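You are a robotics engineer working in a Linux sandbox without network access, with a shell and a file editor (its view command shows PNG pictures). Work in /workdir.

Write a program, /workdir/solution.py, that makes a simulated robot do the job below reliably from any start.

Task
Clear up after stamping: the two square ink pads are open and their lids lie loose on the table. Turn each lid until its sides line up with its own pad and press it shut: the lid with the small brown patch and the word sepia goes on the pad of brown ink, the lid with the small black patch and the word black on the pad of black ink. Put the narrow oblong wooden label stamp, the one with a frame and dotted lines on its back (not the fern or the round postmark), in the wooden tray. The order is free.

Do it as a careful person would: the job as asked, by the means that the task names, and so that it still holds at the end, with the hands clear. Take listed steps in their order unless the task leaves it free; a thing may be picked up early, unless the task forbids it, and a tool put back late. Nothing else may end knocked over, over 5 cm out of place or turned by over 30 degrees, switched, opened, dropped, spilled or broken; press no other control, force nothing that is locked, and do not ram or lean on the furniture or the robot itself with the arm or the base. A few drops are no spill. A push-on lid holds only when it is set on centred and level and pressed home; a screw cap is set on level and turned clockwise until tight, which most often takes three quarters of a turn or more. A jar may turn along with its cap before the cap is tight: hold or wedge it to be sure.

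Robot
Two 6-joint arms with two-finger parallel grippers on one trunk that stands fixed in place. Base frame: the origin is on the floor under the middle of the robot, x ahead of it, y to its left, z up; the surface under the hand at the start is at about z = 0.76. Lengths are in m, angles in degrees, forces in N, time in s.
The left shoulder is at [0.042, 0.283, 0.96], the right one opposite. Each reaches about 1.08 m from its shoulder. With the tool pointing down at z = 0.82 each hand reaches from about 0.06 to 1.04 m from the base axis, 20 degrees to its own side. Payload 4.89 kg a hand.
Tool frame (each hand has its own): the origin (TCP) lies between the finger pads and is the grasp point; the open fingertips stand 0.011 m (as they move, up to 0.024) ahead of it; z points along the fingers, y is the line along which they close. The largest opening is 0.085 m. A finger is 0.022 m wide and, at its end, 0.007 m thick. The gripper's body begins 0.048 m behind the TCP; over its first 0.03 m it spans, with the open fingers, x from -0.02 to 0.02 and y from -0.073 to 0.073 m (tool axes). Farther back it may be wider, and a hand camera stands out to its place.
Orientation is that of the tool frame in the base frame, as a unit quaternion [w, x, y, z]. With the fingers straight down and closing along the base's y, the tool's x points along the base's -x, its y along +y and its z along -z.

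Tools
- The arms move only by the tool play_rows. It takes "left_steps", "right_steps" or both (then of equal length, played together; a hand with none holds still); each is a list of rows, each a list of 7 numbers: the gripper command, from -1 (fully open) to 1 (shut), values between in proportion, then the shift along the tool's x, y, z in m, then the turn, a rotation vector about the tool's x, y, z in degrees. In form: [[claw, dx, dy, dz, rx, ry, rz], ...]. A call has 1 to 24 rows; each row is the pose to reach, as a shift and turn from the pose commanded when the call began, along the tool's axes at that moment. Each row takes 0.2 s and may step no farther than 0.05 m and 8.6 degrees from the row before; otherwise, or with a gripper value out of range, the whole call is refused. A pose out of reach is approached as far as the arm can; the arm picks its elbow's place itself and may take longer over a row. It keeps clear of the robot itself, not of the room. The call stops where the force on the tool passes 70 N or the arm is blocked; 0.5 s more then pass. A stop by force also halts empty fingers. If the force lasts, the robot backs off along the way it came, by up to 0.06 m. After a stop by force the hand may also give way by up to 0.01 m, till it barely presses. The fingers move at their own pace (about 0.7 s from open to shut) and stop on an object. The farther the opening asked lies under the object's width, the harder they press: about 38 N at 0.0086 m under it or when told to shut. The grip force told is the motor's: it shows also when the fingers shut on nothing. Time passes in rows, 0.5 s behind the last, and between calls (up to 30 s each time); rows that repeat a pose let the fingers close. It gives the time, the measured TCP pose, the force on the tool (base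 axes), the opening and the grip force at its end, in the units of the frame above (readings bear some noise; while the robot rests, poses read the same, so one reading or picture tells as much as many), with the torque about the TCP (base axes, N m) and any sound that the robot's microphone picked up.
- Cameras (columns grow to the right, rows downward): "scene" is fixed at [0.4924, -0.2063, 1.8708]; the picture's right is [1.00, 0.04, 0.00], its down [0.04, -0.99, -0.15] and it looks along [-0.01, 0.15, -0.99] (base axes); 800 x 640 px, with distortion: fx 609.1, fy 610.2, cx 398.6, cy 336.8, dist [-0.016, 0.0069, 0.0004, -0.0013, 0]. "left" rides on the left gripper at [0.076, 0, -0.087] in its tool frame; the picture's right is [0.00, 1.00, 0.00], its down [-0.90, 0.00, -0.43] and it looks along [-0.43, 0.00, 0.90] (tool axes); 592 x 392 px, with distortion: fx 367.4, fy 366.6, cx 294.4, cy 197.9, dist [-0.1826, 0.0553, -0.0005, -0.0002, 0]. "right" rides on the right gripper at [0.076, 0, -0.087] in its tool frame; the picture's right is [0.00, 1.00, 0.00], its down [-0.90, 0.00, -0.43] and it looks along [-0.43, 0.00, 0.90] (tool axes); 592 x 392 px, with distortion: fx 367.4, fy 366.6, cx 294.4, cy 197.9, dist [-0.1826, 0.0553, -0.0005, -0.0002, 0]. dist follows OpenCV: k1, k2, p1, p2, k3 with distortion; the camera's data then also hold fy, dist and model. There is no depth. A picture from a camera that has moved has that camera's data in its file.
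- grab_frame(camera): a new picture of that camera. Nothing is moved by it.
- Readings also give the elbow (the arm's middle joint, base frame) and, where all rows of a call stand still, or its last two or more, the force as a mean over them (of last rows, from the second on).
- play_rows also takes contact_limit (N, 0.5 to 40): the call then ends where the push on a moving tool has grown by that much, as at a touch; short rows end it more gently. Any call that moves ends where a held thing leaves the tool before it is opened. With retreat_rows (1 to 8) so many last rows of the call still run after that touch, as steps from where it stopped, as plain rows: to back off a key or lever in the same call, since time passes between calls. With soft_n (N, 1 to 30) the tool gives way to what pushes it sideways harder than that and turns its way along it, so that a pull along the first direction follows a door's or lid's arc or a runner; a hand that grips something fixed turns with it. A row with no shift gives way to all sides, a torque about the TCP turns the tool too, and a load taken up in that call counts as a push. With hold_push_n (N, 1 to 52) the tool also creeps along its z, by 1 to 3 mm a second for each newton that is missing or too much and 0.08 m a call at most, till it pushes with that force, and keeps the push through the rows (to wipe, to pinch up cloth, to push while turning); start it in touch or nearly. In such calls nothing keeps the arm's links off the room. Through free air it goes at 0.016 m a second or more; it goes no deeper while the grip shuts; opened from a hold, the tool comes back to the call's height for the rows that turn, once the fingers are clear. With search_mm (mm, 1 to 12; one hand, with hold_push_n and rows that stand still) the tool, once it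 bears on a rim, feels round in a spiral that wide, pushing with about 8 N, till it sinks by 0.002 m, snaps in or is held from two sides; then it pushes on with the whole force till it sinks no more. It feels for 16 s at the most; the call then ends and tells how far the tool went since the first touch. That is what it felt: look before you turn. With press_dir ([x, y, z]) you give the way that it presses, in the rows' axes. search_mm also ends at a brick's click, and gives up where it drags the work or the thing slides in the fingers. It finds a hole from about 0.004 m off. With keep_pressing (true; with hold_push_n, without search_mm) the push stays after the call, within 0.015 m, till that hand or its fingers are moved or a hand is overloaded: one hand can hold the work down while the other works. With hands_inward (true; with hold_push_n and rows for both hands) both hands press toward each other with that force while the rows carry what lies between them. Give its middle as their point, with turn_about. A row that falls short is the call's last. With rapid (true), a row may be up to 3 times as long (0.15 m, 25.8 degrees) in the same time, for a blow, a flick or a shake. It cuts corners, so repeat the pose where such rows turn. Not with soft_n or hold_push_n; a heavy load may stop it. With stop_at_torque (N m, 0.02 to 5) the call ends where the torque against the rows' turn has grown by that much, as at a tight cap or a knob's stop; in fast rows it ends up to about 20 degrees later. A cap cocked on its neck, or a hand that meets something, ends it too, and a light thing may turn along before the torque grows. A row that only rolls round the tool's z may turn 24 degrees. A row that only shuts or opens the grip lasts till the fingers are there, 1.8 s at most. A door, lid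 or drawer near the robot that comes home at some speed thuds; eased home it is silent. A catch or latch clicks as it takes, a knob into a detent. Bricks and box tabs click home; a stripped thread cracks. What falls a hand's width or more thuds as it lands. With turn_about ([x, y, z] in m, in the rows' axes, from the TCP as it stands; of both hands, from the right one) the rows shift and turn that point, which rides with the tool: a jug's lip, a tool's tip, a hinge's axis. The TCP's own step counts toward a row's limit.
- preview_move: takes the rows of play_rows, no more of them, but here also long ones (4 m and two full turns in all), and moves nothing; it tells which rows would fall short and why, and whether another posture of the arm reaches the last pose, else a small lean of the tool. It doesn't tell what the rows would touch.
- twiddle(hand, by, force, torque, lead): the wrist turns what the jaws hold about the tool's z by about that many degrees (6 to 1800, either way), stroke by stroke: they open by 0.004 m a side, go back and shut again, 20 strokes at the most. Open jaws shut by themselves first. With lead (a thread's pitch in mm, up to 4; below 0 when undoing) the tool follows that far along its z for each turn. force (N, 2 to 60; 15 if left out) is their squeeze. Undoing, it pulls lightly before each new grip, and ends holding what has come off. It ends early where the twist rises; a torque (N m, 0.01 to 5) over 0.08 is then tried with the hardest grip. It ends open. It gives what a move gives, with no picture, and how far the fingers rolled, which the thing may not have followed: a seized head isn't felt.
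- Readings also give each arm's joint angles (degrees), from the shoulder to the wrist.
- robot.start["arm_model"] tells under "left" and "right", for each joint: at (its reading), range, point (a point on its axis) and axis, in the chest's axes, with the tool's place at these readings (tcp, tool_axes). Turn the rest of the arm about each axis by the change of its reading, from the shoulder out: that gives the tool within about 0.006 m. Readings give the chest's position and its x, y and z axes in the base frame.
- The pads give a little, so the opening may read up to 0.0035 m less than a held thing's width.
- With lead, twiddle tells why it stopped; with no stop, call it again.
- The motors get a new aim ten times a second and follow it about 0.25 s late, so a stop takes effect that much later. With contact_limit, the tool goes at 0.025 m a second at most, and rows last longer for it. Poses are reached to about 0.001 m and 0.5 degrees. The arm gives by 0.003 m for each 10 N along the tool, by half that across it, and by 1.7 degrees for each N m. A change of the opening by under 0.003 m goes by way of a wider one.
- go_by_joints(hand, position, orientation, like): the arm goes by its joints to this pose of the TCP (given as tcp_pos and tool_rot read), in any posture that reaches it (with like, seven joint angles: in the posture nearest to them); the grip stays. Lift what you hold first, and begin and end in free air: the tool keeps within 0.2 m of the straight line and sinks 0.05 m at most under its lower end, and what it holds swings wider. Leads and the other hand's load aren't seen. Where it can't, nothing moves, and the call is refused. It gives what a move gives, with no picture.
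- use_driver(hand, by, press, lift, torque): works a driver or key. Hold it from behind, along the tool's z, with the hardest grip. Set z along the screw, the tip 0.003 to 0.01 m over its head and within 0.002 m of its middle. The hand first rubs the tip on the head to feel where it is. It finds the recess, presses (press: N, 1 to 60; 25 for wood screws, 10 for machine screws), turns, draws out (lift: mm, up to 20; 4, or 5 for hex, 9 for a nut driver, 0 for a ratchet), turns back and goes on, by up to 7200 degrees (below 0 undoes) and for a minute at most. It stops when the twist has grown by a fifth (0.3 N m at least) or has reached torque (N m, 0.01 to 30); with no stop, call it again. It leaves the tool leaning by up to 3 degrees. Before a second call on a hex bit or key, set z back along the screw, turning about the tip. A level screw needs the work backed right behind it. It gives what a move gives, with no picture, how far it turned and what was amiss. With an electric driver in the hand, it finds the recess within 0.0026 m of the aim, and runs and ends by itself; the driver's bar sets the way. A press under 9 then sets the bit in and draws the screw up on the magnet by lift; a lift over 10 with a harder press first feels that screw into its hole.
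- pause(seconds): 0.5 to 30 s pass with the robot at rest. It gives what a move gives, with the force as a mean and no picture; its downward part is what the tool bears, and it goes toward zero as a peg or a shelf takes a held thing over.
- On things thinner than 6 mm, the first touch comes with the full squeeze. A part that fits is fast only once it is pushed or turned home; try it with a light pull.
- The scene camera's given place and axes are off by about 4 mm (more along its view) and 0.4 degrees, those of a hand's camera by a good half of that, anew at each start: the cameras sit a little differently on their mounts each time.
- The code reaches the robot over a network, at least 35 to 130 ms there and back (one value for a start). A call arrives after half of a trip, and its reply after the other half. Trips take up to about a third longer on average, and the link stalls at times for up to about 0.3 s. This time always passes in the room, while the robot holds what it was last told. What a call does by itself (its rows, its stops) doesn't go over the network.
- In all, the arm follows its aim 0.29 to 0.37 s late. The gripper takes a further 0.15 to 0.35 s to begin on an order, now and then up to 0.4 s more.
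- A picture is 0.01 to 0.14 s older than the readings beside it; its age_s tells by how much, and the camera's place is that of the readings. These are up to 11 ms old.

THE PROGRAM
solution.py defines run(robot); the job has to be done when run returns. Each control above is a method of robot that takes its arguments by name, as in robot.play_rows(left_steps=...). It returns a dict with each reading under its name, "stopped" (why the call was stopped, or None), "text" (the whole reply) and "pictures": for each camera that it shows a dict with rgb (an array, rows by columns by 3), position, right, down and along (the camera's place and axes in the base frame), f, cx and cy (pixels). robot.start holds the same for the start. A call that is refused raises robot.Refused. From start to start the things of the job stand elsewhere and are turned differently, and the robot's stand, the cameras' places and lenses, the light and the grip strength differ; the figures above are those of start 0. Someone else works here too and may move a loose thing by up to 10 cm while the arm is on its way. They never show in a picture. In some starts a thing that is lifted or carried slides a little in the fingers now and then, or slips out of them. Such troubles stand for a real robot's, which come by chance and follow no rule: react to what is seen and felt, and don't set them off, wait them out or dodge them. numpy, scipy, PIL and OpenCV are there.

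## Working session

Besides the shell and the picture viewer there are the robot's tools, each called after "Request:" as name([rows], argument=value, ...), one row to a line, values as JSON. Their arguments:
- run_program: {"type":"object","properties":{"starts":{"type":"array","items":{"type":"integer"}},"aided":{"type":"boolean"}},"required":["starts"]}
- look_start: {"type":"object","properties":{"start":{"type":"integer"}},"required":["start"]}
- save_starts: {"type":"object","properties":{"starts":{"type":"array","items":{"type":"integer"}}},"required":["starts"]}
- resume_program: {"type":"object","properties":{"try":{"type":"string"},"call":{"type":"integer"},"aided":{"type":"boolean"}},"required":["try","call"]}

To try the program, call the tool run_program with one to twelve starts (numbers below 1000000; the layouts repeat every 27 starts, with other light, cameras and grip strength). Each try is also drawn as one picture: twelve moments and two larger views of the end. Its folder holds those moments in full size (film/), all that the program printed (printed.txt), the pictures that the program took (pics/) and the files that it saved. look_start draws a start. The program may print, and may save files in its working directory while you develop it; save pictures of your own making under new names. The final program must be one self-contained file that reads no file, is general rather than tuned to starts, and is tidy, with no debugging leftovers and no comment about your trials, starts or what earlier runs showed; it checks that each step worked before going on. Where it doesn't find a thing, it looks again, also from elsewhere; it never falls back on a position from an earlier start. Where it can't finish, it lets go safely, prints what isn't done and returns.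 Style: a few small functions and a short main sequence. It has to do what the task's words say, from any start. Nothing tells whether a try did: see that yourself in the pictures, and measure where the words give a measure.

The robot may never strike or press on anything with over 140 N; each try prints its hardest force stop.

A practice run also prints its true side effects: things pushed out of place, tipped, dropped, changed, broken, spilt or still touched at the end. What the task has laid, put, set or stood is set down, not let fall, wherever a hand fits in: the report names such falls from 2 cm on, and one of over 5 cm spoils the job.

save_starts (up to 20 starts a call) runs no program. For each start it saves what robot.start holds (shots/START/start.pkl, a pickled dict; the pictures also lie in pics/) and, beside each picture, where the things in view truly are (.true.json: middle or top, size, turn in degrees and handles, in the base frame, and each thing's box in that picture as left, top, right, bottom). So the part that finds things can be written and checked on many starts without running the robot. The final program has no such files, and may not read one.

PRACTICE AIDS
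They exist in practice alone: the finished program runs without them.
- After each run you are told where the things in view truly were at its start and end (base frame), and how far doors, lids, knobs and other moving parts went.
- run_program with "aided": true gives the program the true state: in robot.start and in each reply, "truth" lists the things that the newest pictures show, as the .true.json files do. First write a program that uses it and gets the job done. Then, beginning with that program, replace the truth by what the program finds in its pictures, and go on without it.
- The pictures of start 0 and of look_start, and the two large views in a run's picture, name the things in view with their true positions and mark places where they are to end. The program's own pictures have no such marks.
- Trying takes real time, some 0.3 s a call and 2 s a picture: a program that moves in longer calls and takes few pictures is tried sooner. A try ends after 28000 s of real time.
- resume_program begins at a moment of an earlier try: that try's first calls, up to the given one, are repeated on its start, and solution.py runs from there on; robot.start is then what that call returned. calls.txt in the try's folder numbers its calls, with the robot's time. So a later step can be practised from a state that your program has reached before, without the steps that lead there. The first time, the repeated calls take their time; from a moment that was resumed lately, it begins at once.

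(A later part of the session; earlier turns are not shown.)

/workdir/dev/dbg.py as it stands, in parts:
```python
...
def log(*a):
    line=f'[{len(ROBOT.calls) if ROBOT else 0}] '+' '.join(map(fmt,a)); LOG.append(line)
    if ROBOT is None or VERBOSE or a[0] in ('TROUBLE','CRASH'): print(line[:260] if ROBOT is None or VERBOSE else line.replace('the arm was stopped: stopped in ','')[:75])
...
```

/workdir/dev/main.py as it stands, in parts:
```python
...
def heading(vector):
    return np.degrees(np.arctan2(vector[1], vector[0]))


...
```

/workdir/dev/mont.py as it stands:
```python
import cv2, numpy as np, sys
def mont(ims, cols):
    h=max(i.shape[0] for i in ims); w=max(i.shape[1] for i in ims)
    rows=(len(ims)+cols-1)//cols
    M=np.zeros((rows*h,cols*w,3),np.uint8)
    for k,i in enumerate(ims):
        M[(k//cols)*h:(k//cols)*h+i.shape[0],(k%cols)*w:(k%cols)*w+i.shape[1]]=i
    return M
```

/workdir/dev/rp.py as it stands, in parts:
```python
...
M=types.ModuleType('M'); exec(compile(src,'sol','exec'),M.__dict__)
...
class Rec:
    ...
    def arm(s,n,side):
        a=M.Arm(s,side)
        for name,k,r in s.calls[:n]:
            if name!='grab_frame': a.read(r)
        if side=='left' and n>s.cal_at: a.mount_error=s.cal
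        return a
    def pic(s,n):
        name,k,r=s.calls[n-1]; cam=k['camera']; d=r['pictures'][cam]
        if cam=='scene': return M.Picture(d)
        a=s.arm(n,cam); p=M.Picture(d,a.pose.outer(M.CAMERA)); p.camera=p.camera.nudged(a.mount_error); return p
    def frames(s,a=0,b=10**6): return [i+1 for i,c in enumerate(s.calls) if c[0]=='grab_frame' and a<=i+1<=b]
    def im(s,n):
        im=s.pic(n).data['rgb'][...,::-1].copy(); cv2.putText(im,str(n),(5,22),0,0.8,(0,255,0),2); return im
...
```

Request:
run_program(starts=[2,29,49,8,14,20], aided=true)

```text
start 2: the program ran to its end; ended at 405 s after 212 calls; force stops 0; side effects: none; picture: runs/026_start2/film.png
truly, at the start (base frame, m): label rubber stamp middle [0.352, -0.026, 0.772], turned -71.0 degrees; paper tray top [0.333, -0.478, 0.764], turned 17.0 degrees; ink pad middle [0.851, 0.14, 0.769], turned -8.0 degrees; ink pad middle [0.823, 0.032, 0.769], turned -177.0 degrees; dotted paper strip middle [0.619, 0.291, 0.763]; glue stopper pin middle [0.737, 0.133, 0.771], turned -102.0 degrees; scoring stylus middle [0.626, 0.081, 0.767], turned -167.0 degrees; catalogue page middle [0.691, 0.299, 0.763]; heat tool power key middle [0.598, -0.33, 0.805], slid to -0.0 (shut 0.0, open 0.002); ink pad lid middle [0.51, 0.15, 0.768], turned -55.0 degrees; glue bottle middle [0.75, 0.007, 0.845], turned -90.0 degrees; heat tool middle [0.606, -0.33, 0.782], turned 180.0 degrees; music paper slip middle [0.535, -0.14, 0.763]; bone folder middle [0.564, 0.015, 0.765], turned -155.0 degrees; kraft trade card middle [0.854, 0.267, 0.763]; felt pen middle [0.552, -0.056, 0.77], turned 87.0 degrees
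truly, at the end (base frame, m): label rubber stamp middle [0.352, -0.026, 0.772], turned -71.0 degrees; paper tray top [0.333, -0.478, 0.764], turned 17.0 degrees; ink pad middle [0.853, 0.136, 0.769], turned -8.0 degrees; ink pad middle [0.823, 0.032, 0.769], turned -177.0 degrees; mug middle [0.55, -0.51, 0.807], turned 110.0 degrees; heat tool power key middle [0.598, -0.33, 0.805], slid to -0.0 (shut 0.0, open 0.002); punch lever middle [0.519, 0.78, 0.834], turned to -0.0 degrees (shut 0.0, open 17.0); wooden tray middle [0.333, -0.478, 0.771], turned 17.0 degrees; heat tool middle [0.606, -0.33, 0.782], turned 180.0 degrees; floral pocket blank middle [0.55, 0.635, 0.762]; lever tag punch middle [0.545, 0.78, 0.788], turned -90.0 degrees; kraft tag middle [0.69, 0.625, 0.763]; music paper slip middle [0.535, -0.14, 0.763]
truly, parts that move: heat tool power key slides from 0 (shut) to 2 (open) mm: -0 at the start, -0 to -0 on the way, -0 at the end; punch lever turns from 0 (shut) to 17 (open) degrees: -0 at the start, -0 to -0 on the way, -0 at the end; binder clip jaw turns from 0 (shut) to 30 (open) degrees: -0 at the start, -0 to -0 on the way, -0 at the end
63 stage black 0.08 180 -4
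95 stage black 0.06 225 19
[130] TROUBLE it slipped out of the fingers
[154] TROUBLE it slipped out of the fingers
[180] TROUBLE it slipped out of the fingers
[209] TROUBLE it slipped out of the fingers
NOT DONE black

start 29: the program ran to its end; ended at 493 s after 297 calls; force stops 0; side effects: none; picture: runs/026_start29/film.png
truly, at the start (base frame, m): label rubber stamp middle [0.352, -0.026, 0.772], turned -71.0 degrees; paper tray top [0.333, -0.478, 0.764], turned 17.0 degrees; ink pad middle [0.851, 0.14, 0.769], turned -8.0 degrees; ink pad middle [0.823, 0.032, 0.769], turned -177.0 degrees; heat tool power key middle [0.598, -0.33, 0.805], slid to -0.0 (shut 0.0, open 0.002); heat tool middle [0.606, -0.33, 0.782], turned 180.0 degrees; ink pad lid middle [0.51, 0.15, 0.768], turned -55.0 degrees; scoring stylus middle [0.626, 0.081, 0.767], turned -167.0 degrees; dotted paper strip middle [0.619, 0.291, 0.763]; glue stopper pin middle [0.737, 0.133, 0.771], turned -102.0 degrees; catalogue page middle [0.691, 0.299, 0.763]; glue bottle middle [0.75, 0.007, 0.845], turned -90.0 degrees; bone folder middle [0.564, 0.015, 0.765], turned -155.0 degrees; music paper slip middle [0.535, -0.14, 0.763]; mechanical pencil middle [0.599, -0.045, 0.768], turned -5.0 degrees; pen cap middle [0.616, -0.06, 0.768], turned 87.0 degrees
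truly, at the end (base frame, m): label rubber stamp middle [0.352, -0.026, 0.772], turned -71.0 degrees; paper tray top [0.333, -0.478, 0.764], turned 17.0 degrees; ink pad middle [0.85, 0.138, 0.769], turned -9.0 degrees; ink pad middle [0.823, 0.032, 0.769], turned -177.0 degrees; mug middle [0.55, -0.51, 0.807], turned 110.0 degrees; heat tool power key middle [0.598, -0.33, 0.805], slid to -0.0 (shut 0.0, open 0.002); wooden tray middle [0.333, -0.478, 0.771], turned 17.0 degrees; floral pocket blank middle [0.55, 0.635, 0.762]; heat tool middle [0.606, -0.33, 0.782], turned 180.0 degrees; kraft tag middle [0.69, 0.625, 0.763]; music paper slip middle [0.535, -0.14, 0.763]
truly, parts that move: heat tool power key slides from 0 (shut) to 2 (open) mm: -0 at the start, -0 to -0 on the way, -0 at the end; binder clip jaw turns from 0 (shut) to 30 (open) degrees: -0 at the start, -0 to -0 on the way, -0 at the end
63 stage black 0.012 309 2
90 stage black 0.06 120 -5
121 stage black 0.005 341 5
done black
204 stage brown 0.08 83 1
233 stage brown 0.08 313 -11
[254] TROUBLE there is no room for the hand at the lid or where it goes
[267] TROUBLE there is no room for the hand at the lid or where it goes
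[280] TROUBLE there is no room for the hand at the lid or where it goes
[293] TROUBLE there is no room for the hand at the lid or where it goes
NOT DONE brown

start 49: the program ran to its end; ended at 540 s after 298 calls; force stops 0; side effects: glue/cap was pushed out of place; picture: runs/026_start49/film.png
truly, at the start (base frame, m): label rubber stamp middle [0.4, -0.078, 0.772], turned -82.0 degrees; paper tray top [0.343, -0.449, 0.764], turned -92.0 degrees; ink pad middle [0.84, 0.166, 0.769], turned -121.0 degrees; ink pad middle [0.834, 0.034, 0.769], turned -179.0 degrees; ink pad lid middle [0.51, 0.15, 0.768], turned -55.0 degrees; dotted paper strip middle [0.619, 0.291, 0.763]; scoring stylus middle [0.626, 0.081, 0.767], turned -167.0 degrees; bone folder middle [0.564, 0.015, 0.765], turned -155.0 degrees; heat tool power key middle [0.598, -0.33, 0.805], slid to -0.0 (shut 0.0, open 0.002); ink pad lid middle [0.35, 0.12, 0.766], turned -125.0 degrees; catalogue page middle [0.691, 0.299, 0.763]; heat tool middle [0.606, -0.33, 0.782], turned 180.0 degrees; glue stopper pin middle [0.737, 0.133, 0.771], turned -102.0 degrees; music paper slip middle [0.535, -0.14, 0.763]; felt pen middle [0.552, -0.056, 0.77], turned 87.0 degrees; mechanical pencil middle [0.599, -0.045, 0.768], turned -5.0 degrees
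truly, at the end (base frame, m): label rubber stamp middle [0.4, -0.078, 0.772], turned -82.0 degrees; paper tray top [0.343, -0.449, 0.764], turned -92.0 degrees; ink pad middle [0.841, 0.167, 0.769], turned -120.0 degrees; ink pad middle [0.835, 0.033, 0.769], turned -179.0 degrees; mug middle [0.55, -0.51, 0.807], turned 110.0 degrees; heat tool power key middle [0.598, -0.33, 0.805], slid to -0.0 (shut 0.0, open 0.002); wooden tray middle [0.343, -0.449, 0.771], turned -92.0 degrees; floral pocket blank middle [0.55, 0.635, 0.762]; heat tool middle [0.606, -0.33, 0.782], turned 180.0 degrees; lever tag punch middle [0.545, 0.78, 0.788], turned -90.0 degrees; kraft tag middle [0.69, 0.625, 0.763]; music paper slip middle [0.535, -0.14, 0.763]
truly, parts that move: heat tool power key slides from 0 (shut) to 2 (open) mm: -0 at the start, -0 to -0 on the way, -0 at the end
61 stage black 0.005 290 -8
88 stage black 0.04 215 -12
115 stage black 0.005 338 20
done black
200 stage brown 0.005 18 -1
227 stage brown 0.08 68 8
256 stage brown 0.04 106 16
done brown

start 8: the program ran to its end; ended at 522 s after 309 calls; force stops 0; side effects: glue/cap was pushed out of place; picture: runs/026_start8/film.png
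truly, at the start (base frame, m): label rubber stamp middle [0.421, 0.013, 0.772], turned -43.0 degrees; paper tray top [0.341, -0.35, 0.764], turned -8.0 degrees; ink pad middle [0.919, 0.168, 0.769], turned -92.0 degrees; ink pad middle [0.898, 0.038, 0.769], turned -85.0 degrees; dotted paper strip middle [0.669, 0.291, 0.763]; catalogue page middle [0.741, 0.299, 0.763]; heat tool power key middle [0.648, -0.33, 0.805], slid to -0.0 (shut 0.0, open 0.002); ink pad lid middle [0.56, 0.15, 0.768], turned -55.0 degrees; heat tool middle [0.656, -0.33, 0.782], turned 180.0 degrees; music paper slip middle [0.585, -0.14, 0.763]; scoring stylus middle [0.676, 0.081, 0.767], turned -167.0 degrees; glue stopper pin middle [0.787, 0.133, 0.771], turned -102.0 degrees; felt pen middle [0.602, -0.056, 0.77], turned 87.0 degrees; kraft trade card middle [0.904, 0.267, 0.763]; mug middle [0.6, -0.51, 0.807], turned 110.0 degrees; pen cap middle [0.666, -0.06, 0.768], turned 87.0 degrees
truly, at the end (base frame, m): label rubber stamp middle [0.421, 0.013, 0.772], turned -43.0 degrees; paper tray top [0.341, -0.35, 0.764], turned -8.0 degrees; ink pad middle [0.919, 0.167, 0.769], turned -92.0 degrees; ink pad middle [0.901, 0.043, 0.769], turned -85.0 degrees; mug middle [0.6, -0.51, 0.807], turned 110.0 degrees; wooden tray middle [0.341, -0.35, 0.771], turned -8.0 degrees; punch lever middle [0.569, 0.78, 0.834], turned to -0.0 degrees (shut 0.0, open 17.0); heat tool power key middle [0.648, -0.33, 0.805], slid to -0.0 (shut 0.0, open 0.002); floral pocket blank middle [0.6, 0.635, 0.762]; heat tool middle [0.656, -0.33, 0.782], turned 180.0 degrees; lever tag punch middle [0.595, 0.78, 0.788], turned -90.0 degrees
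truly, parts that move: heat tool power key slides from 0 (shut) to 2 (open) mm: -0 at the start, -0 to -0 on the way, -0 at the end; punch lever turns from 0 (shut) to 17 (open) degrees: -0 at the start, -0 to -0 on the way, -0 at the end; binder clip jaw turns from 0 (shut) to 30 (open) degrees: -0 at the start, -0 to -0 on the way, -0 at the end
63 stage black 0.025 348 -14
92 stage black 0.04 281 -8
121 stage black 0.005 61 17
done black
206 stage brown 0.04 127 9
233 stage brown 0.06 132 -3
262 stage brown 0.1 140 10
done brown

start 14: the program ran to its end; ended at 555 s after 306 calls; force stops 0; side effects: glue/cap was pushed out of place; picture: runs/026_start14/film.png
truly, at the start (base frame, m): label rubber stamp middle [0.21, -0.022, 0.772], turned -31.0 degrees; paper tray top [0.319, -0.258, 0.764], turned 101.0 degrees; ink pad middle [0.837, 0.193, 0.769], turned 64.0 degrees; ink pad middle [0.848, 0.088, 0.769], turned -85.0 degrees; dotted paper strip middle [0.619, 0.341, 0.763]; heat tool power key middle [0.598, -0.28, 0.805], slid to -0.0 (shut 0.0, open 0.002); catalogue page middle [0.691, 0.349, 0.763]; ink pad lid middle [0.51, 0.2, 0.768], turned -55.0 degrees; heat tool middle [0.606, -0.28, 0.782], turned 180.0 degrees; scoring stylus middle [0.626, 0.131, 0.767], turned -167.0 degrees; music paper slip middle [0.535, -0.09, 0.763]; glue stopper pin middle [0.737, 0.183, 0.771], turned -102.0 degrees; pen cap middle [0.616, -0.01, 0.768], turned 87.0 degrees; bone folder middle [0.564, 0.065, 0.765], turned -155.0 degrees; ink pad lid middle [0.35, 0.17, 0.766], turned -125.0 degrees; felt pen middle [0.552, -0.006, 0.77], turned 87.0 degrees
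truly, at the end (base frame, m): label rubber stamp middle [0.21, -0.022, 0.772], turned -31.0 degrees; paper tray top [0.319, -0.258, 0.764], turned 101.0 degrees; ink pad middle [0.837, 0.193, 0.769], turned 64.0 degrees; ink pad middle [0.848, 0.086, 0.769], turned -85.0 degrees; mug middle [0.55, -0.46, 0.807], turned 110.0 degrees; heat tool power key middle [0.598, -0.28, 0.805], slid to -0.0 (shut 0.0, open 0.002); floral pocket blank middle [0.55, 0.685, 0.762]; heat tool middle [0.606, -0.28, 0.782], turned 180.0 degrees; wooden tray middle [0.319, -0.258, 0.771], turned 101.0 degrees; lever tag punch middle [0.545, 0.83, 0.788], turned -90.0 degrees; kraft tag middle [0.69, 0.675, 0.763]
truly, parts that move: heat tool power key slides from 0 (shut) to 2 (open) mm: -0 at the start, -0 to -0 on the way, -0 at the end
64 stage black 0.04 348 5
92 stage black 0.025 4 14
120 stage black 0.08 146 5
done black
204 stage brown 0.06 50 -15
233 stage brown 0.005 338 8
261 stage brown 0.08 138 2
done brown

start 20: the program ran to its end; ended at 796 s after 464 calls; force stops 0; side effects: glue/cap was pushed out of place; picture: runs/026_start20/film.png
truly, at the start (base frame, m): label rubber stamp middle [0.204, -0.026, 0.772], turned -127.0 degrees; paper tray top [0.284, -0.308, 0.764], turned 162.0 degrees; ink pad middle [0.852, 0.152, 0.769], turned 10.0 degrees; ink pad middle [0.864, 0.048, 0.769], turned -96.0 degrees; heat tool power key middle [0.598, -0.33, 0.805], slid to -0.0 (shut 0.0, open 0.002); heat tool middle [0.606, -0.33, 0.782], turned 180.0 degrees; catalogue page middle [0.691, 0.299, 0.763]; dotted paper strip middle [0.619, 0.291, 0.763]; music paper slip middle [0.535, -0.14, 0.763]; binder clip jaw middle [0.848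, 0.478, 0.772], turned to -0.0 degrees (shut 0.0, open 30.0); binder clip middle [0.853, 0.481, 0.768], turned -152.0 degrees; pen cap middle [0.616, -0.06, 0.768], turned 87.0 degrees; paper hinge middle [0.89, 0.4, 0.763]; kraft trade card middle [0.854, 0.267, 0.763]; felt pen middle [0.552, -0.056, 0.77], turned 87.0 degrees; mechanical pencil middle [0.599, -0.045, 0.768], turned -5.0 degrees
truly, at the end (base frame, m): label rubber stamp middle [0.204, -0.026, 0.772], turned -127.0 degrees; paper tray top [0.284, -0.308, 0.764], turned 162.0 degrees; ink pad middle [0.851, 0.151, 0.769], turned 8.0 degrees; ink pad middle [0.867, 0.048, 0.769], turned -96.0 degrees; mug middle [0.55, -0.51, 0.807], turned 110.0 degrees; heat tool power key middle [0.598, -0.33, 0.805], slid to -0.0 (shut 0.0, open 0.002); floral pocket blank middle [0.55, 0.635, 0.762]; heat tool middle [0.606, -0.33, 0.782], turned 180.0 degrees; wooden tray middle [0.284, -0.308, 0.771], turned 162.0 degrees; lever tag punch middle [0.545, 0.78, 0.788], turned -90.0 degrees; kraft tag middle [0.69, 0.625, 0.763]; music paper slip middle [0.535, -0.14, 0.763]
truly, parts that move: heat tool power key slides from 0 (shut) to 2 (open) mm: -0 at the start, -0 to -0 on the way, -0 at the end; binder clip jaw turns from 0 (shut) to 30 (open) degrees: -0 at the start, -0 to -0 on the way, -0 at the end; punch lever turns from 0 (shut) to 17 (open) degrees: -0 at the start, -0 to -0 on the way, -0 at the end
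66 stage black 0.06 22 11
94 stage black 0.1 132 11
124 stage black 0.1 232 1
[153] TROUBLE the fingers missed the lid
[203] TROUBLE the lid did not snap shut
[227] TROUBLE the fingers missed the lid
done black
309 stage brown 0.025 33 -3
338 stage brown 0.005 210 -19
[345] TROUBLE the arm could not get there
368 stage brown 0.1 135 -20
[424] TROUBLE the lid did not snap shut
done brown
```

```bash
cd /workdir/dev; ls -la ../solution.py main.py main_026.py; cmp main.py main_026.py; awk -F'[][]' '$2>=95 && $2<=154' ../runs/026_start2/log.txt | grep -v "match\|ink \|miss inf" | cut -c1-125; cat > t50.py <<'EOF'
from rp import *
ims=[]
def views(name,a,b):
    R=Rec(name); fr=[n for n in R.frames(a,b) if R.calls[n-1][1]['camera']=='left']
    return R,fr,[n for n in fr if R.pic(n).camera.pos[2]<1.0]
R,fr,near=views('026_start2',95,154); print(near); ims+=[R.im(n) for n in [fr[0]]+near[:2]]
R,fr,near=views('026_start29',233,254); ims+=[R.im(fr[0])]
R,fr,near=views('026_start20',124,227); print(near); ims+=[R.im(n) for n in near[:2]]
cv2.imwrite('m0.png',mont(ims,3))
# where the stopper pin truly was, over time
for s in (49,8,14,20):
    R=Rec(f'026_start{s}'); last=None; out=[]
    for i,(name,k,r) in enumerate(R.calls):
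        T=r.get('truth'); T=T['things'] if isinstance(T,dict) else T or []
        for x in T:
            if 'stopper' in x['name'] and name=='grab_frame':
                c=np.array(x['centre'])
                if last is None or np.linalg.norm(c-last)>0.003: out.append((i+1,c.round(3).tolist())); last=c
    print(s,'stages',re.findall(r'\[(\d+)\] STAGE',R.log),out)
EOF
python t50.py
```

```text
-rw-r--r-- 1 agent agent 43958 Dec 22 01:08 ../solution.py
-rw-r--r-- 1 agent agent 40654 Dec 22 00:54 main.py
-rw-r--r-- 1 agent agent 40654 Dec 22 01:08 main_026.py
[95] STAGE black 0.060 225.433 19.479 0.073
[96] abandon staged
[101] fit lid (0.8234 0.0287 0.7506 | -177.3 0.2 -0.3) 96 1.000 0.061
[101] fit lid (0.7939 0.1041 0.7833 | -97.5 2.6 11.0) 96 1.000 0.058
[102] fit pad (0.8227 0.0320 0.7745 | 2.6 0.0 0.0) 96 1.000 0.062
[102] fit pad (0.8507 0.1402 0.7745 | 81.7 0.0 0.0) 96 0.917 0.130
[112] plan 39 (15 -0.200 0.011 0.027)
[117] fit lid (0.7945 0.1033 0.7808 | -97.6 2.0 10.5) 96 1.000 0.024
[120] gripped 0.075 [ 0.003  -0.0014 -0.0009]
[120] carry 0.855 2
[126] abandon it slipped out of the fingers
[127] reply stopped in row 2 (left hand): the held thing left the tool; the comman None
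[127] miss 0.038 (0.8696 0.1870 0.8861 | -92.3 15.1 179.9) (0.8703 0.1873 0.8480 | -92.4 15.1 179.7) (0.768 -11.170 99.212)
[130] TROUBLE it slipped out of the fingers
[132] fit lid (0.8677 0.1822 0.7841 | 77.2 10.5 2.8) 96 1.000 0.047
[133] fit pad (0.8228 0.0311 0.7745 | 2.7 0.0 0.0) 96 0.990 0.095
[133] fit pad (0.8511 0.1393 0.7745 | 81.6 0.0 0.0) 96 0.750 0.155
[141] plan 26 (0 0 0.013 0.028)
[145] fit lid (0.8677 0.1823 0.7812 | 77.3 10.6 3.0) 96 1.000 0.023
[148] gripped 0.074 [-0.0008 -0.0024  0.0012]
[148] carry 0.855 2
[151] reply stopped in row 10 (left hand): the held thing left the tool; the comma None
[151] abandon it slipped out of the fingers
[154] TROUBLE it slipped out of the fingers
[117, 145]
[146, 170, 179, 182, 190, 192, 220]
49 stages ['61', '88', '115', '200', '227', '256'] [(15, [0.737, 0.133, 0.771]), (94, [0.729, 0.121, 0.771])]
8 stages ['63', '92', '121', '206', '233', '262'] [(9, [0.787, 0.133, 0.771]), (268, [0.803, 0.123, 0.77])]
14 stages ['64', '92', '120', '204', '233', '261'] [(11, [0.737, 0.183, 0.771]), (267, [0.731, 0.283, 0.771])]
20 stages ['66', '94', '124', '309', '338', '368'] [(11, [0.737, 0.133, 0.771]), (155, [0.744, 0.153, 0.771])]
```

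View /workdir/dev/m0.png

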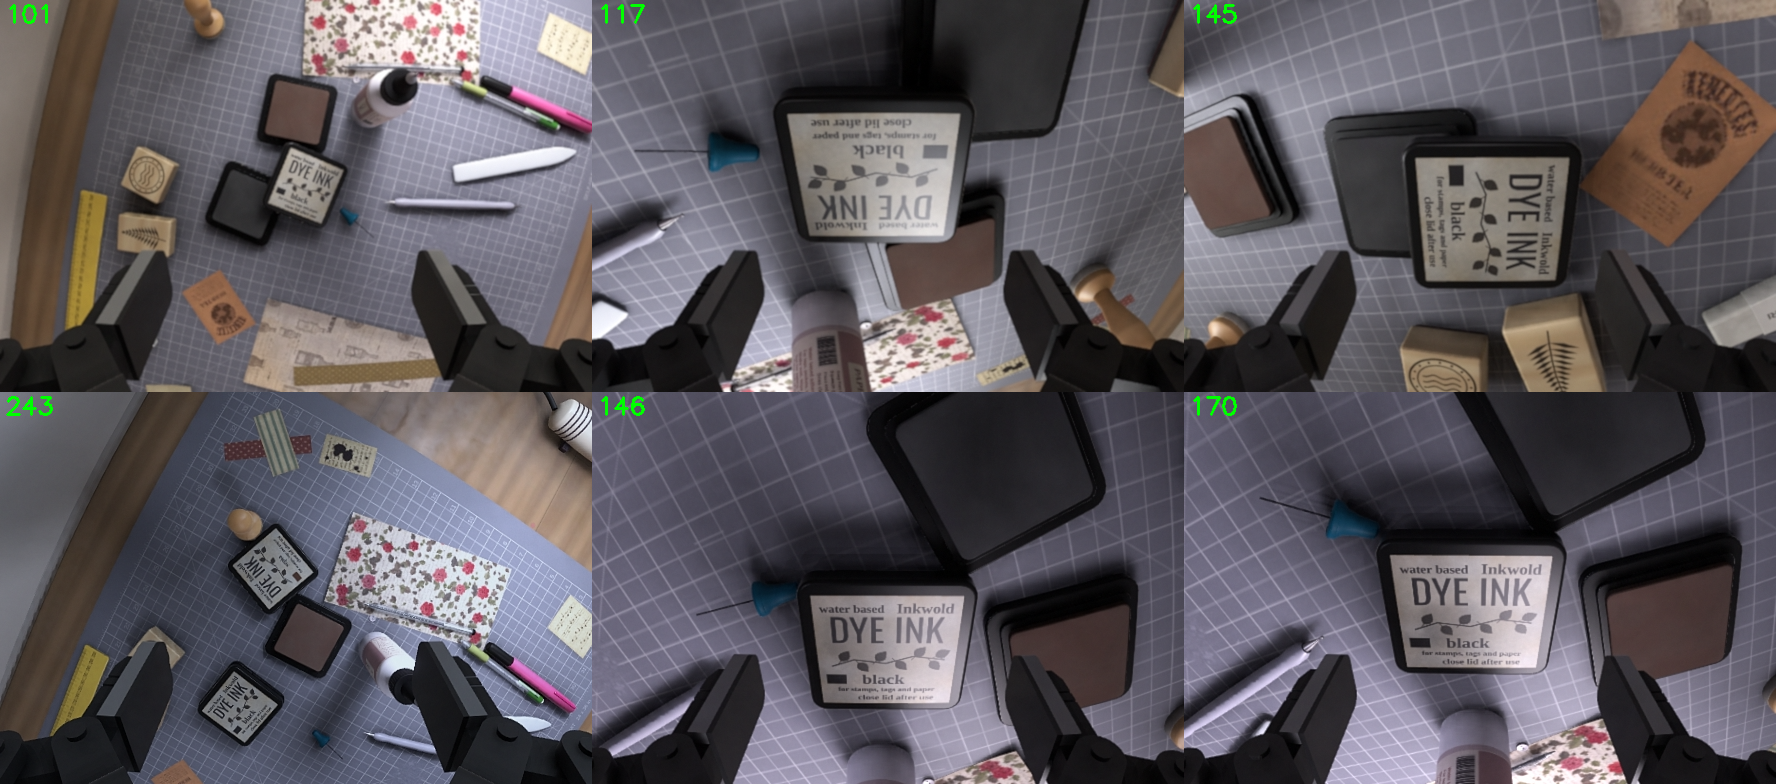

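```bash
cd /workdir/dev; f=../runs/026_start20/log.txt; (awk -F'[][]' '$2>=164 && $2<=203' $f; echo; awk -F'[][]' '$2>=390 && $2<=424' $f) | grep -v "match\|ink \|miss inf\|carry" | cut -c1-118; echo; awk -F'[][]' '$2>=160 && $2<=209' ../runs/026_start2/log.txt | grep "gripped\|reply\|plan\|hold change" | cut -c1-100
```

```text
[166] plan 21 (10 0 0.003 0.025)
[170] fit lid (0.7866 0.0971 0.7850 | 68.0 -5.0 -0.2) 96 0.958 0.049
[173] gripped 0.072 [-0.0018 -0.0002 -0.0007]
[179] fit lid (0.8525 0.1138 0.8170 | 98.1 0.0 0.0) 96 0.854 0.090
[179] hold change (0.0004 0.0022 -0.0018 | -0.5 0.3 0.2)
[179] peek 0.675 (0.8493 0.1546 0.7745 | 9.0 0.0 0.0)
[179] fit pad (0.8496 0.1524 0.7745 | 98.5 0.0 0.0) 66 0.879 0.068
[180] miss 0.002 (0.8514 0.1550 0.8077 | 99.0 9.7 179.8) (0.8509 0.1572 0.8080 | 99.0 9.8 179.8) (0.710 -6.554 -74.236
[182] fit lid (0.8500 0.1482 0.7976 | 98.8 -2.0 -0.4) 96 0.875 0.080
[182] hold change (-0.0042 0.0001 -0.0005 | 0.2 -2.0 -0.4)
[184] reply stopped in row 10 (left hand): the force on the tool changed by as muc None
[184] pressed False [0.0008 0.     0.009 ]
[190] fit lid (0.8569 0.1079 0.8136 | 99.1 -0.3 0.0) 96 0.917 0.048
[190] hold change (-0.0046 -0.0019 -0.0053 | 0.4 -0.3 -0.1)
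[190] peek 0.699 (0.8496 0.1543 0.7745 | 9.0 0.0 0.0)
[190] fit pad (0.8494 0.1522 0.7745 | 98.5 0.0 0.0) 72 0.806 0.127
[192] fit lid (0.8470 0.1570 0.8032 | 98.2 0.2 0.3) 96 0.885 0.112
[192] hold change (0.0048 0.0019 0.0052 | -0.3 0.2 0.1)
[194] reply stopped in row 10 (left hand): the force on the tool changed by as muc None
[194] pressed False [0.0007 0.0006 0.0087]
[194] abandon the lid did not snap shut
[199] reply stopped in row 12 (left hand): the force on the tool changed by as muc None
[199] set down [-0.0008 -0.0004 -0.0004]
[203] TROUBLE the lid did not snap shut

[390] fit lid (0.7900 0.1150 0.7838 | 58.6 -10.8 -7.4) 96 1.000 0.032
[393] gripped 0.074 [-0.0005  0.0001 -0.0002]
[399] fit lid (0.8593 0.0028 0.8237 | -5.4 0.0 2.7) 96 0.979 0.066
[399] hold change (-0.0023 0.0077 0.0035 | 0.2 0.1 3.0)
[399] peek 0.773 (0.8664 0.0497 0.7745 | 84.0 0.0 0.0)
[399] fit pad (0.8663 0.0482 0.7745 | -5.8 0.0 0.0) 96 0.938 0.123
[400] miss 0.002 (0.8696 0.0578 0.8019 | 84.0 13.0 179.9) (0.8713 0.0580 0.8014 | 84.5 13.0 -179.8) (0.765 -11.863 -83
[402] fit lid (0.8663 0.0472 0.8000 | -6.1 -0.3 -0.1) 96 0.990 0.041
[402] hold change (-0.0001 -0.0000 0.0001 | -0.2 -0.0 0.0)
[404] reply stopped in row 8 (left hand): the force on the tool changed by as much None
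[404] pressed False [0.0003 0.0005 0.0121]
[410] fit lid (0.8596 0.0039 0.8179 | -5.5 -0.1 0.7) 96 0.990 0.058
[410] hold change (0.0003 -0.0000 -0.0002 | 0.2 -0.0 0.6)
[410] peek 0.708 (0.8682 0.0501 0.7745 | 84.0 0.0 0.0)
[410] fit pad (0.8668 0.0478 0.7745 | -5.7 0.0 0.0) 79 0.886 0.068
[412] fit lid (0.8660 0.0483 0.7988 | -5.6 0.3 0.1) 96 0.979 0.030
[412] hold change (-0.0002 -0.0000 0.0002 | -0.1 0.1 -0.0)
[413] miss 0.002 (0.8701 0.0575 0.7956 | 84.2 13.6 179.9) (0.8689 0.0585 0.7956 | 83.7 13.6 179.6) (0.764 -11.723 -83.
[415] reply stopped in row 8 (left hand): the force on the tool changed by as much None
[415] pressed False [ 0.0009 -0.0006  0.0124]
[415] abandon the lid did not snap shut
[420] reply stopped in row 12 (left hand): the force on the tool changed by as muc None
[420] set down [0.0004 0.0005 0.0046]
[424] TROUBLE the lid did not snap shut

[165] plan 35 (-10 0 0.011 0.027)
[173] gripped 0.074 [-0.0007 -0.0015  0.0013]
[177] reply stopped in row 14 (left hand): the held thing left the tool; the comma None
[191] plan 39 (-5 0 0.011 0.029)
[199] gripped 0.074 [ 0.0023 -0.0019  0.0003]
[206] reply stopped in row 1 (left hand): the held thing left the tool; the comman None
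```

```bash
cd /workdir/dev; cat > t51.py <<'EOF'
from rp import *
R=Rec('026_start20'); cv2.imwrite('m0.png',mont([R.im(n) for n in (182,192,402)],3))
EOF
python t51.py
```

```text
(no output)
```

View /workdir/dev/m0.png

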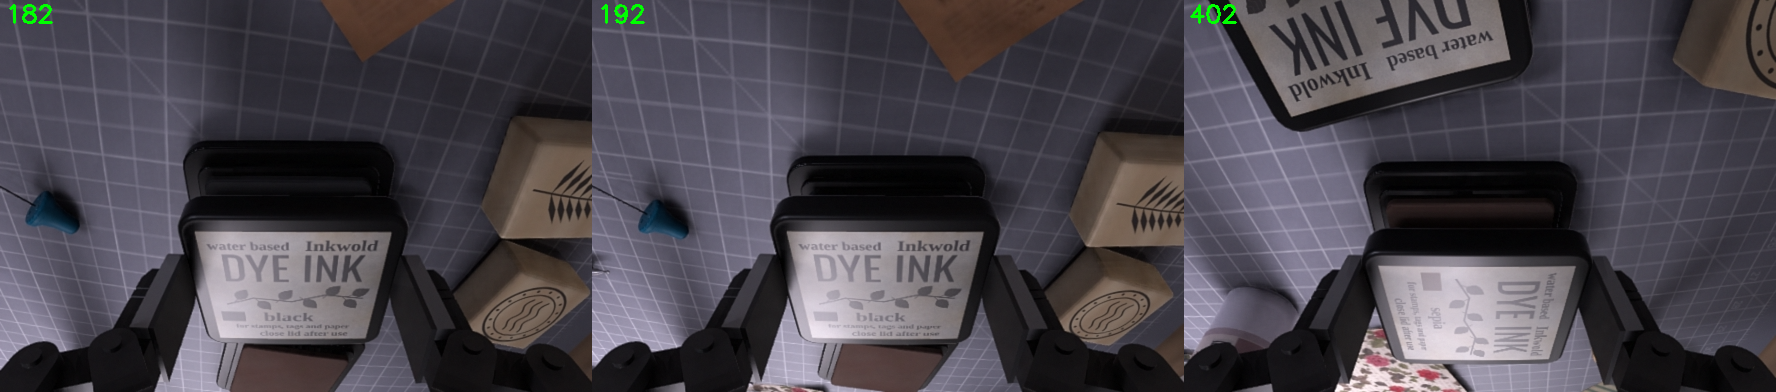

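```bash
cd /workdir/dev; cat > t52.py <<'EOF'
from rp import *
import glob
rows=[]
for d in sorted(glob.glob('/workdir/runs/01[56]_*')+glob.glob('/workdir/runs/02[1456]_*')):
    try: R=Rec(d.split('/')[-1])
    except Exception: continue
    L=R.log.split('\n')
    for i,l in enumerate(L):
        m=re.match(r'\[(\d+)\] hold change \((\S+) (\S+) (\S+)',l)
        if not m: continue
        f=L[i-1].split(); a=R.arm(int(m[1]),'left').pose
        yaw=M.heading(-a.axes[:,0]); lean=np.degrees(np.arcsin(-a.axes[2,0]))
        rows.append((d[14:],int(m[1]),round(yaw),round(lean),float(f[-2]),float(f[-1]),round(1000*np.linalg.norm([float(m[k]) for k in (2,3,4)]),1)))
N=[r for r in rows if r[0][:3] in ('015','016','021')]
print(len(N),'normal; yaw hist',np.histogram([r[2] for r in N],range(-180,181,30))[0])
print('facing the lamp:',sorted({(int(r[0][9:])%27,r[2]//5*5,r[3]//3*3,round(r[5],2)) for r in N if 40<r[2]<140 and r[3]>-3}))
print('poor fits:',[r for r in rows if r[4]<0.97 or r[5]>0.04])
EOF
python t52.py
```

```text
155 normal; yaw hist [ 0  0  0  0  2 36  5  4 25 65 14  4]
facing the lamp: []
poor fits: [('015_start75', 103, 132, -5, 0.969, 0.02, np.float64(1.9)), ('015_start75', 105, 132, -5, 0.969, 0.024, np.float64(0.1)), ('016_start85', 164, 122, -5, 0.958, 0.022, np.float64(3.1)), ('016_start85', 166, 122, -5, 0.958, 0.022, np.float64(0.2)), ('026_start20', 179, -81, 10, 0.854, 0.09, np.float64(2.9)), ('026_start20', 182, -81, 10, 0.875, 0.08, np.float64(4.2)), ('026_start20', 190, -81, 12, 0.917, 0.048, np.float64(7.3)), ('026_start20', 192, -82, 12, 0.885, 0.112, np.float64(7.3)), ('026_start20', 399, -96, 10, 0.979, 0.066, np.float64(8.8)), ('026_start20', 402, -96, 13, 0.99, 0.041, np.float64(0.1)), ('026_start20', 410, -96, 13, 0.99, 0.058, np.float64(0.4))]
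```

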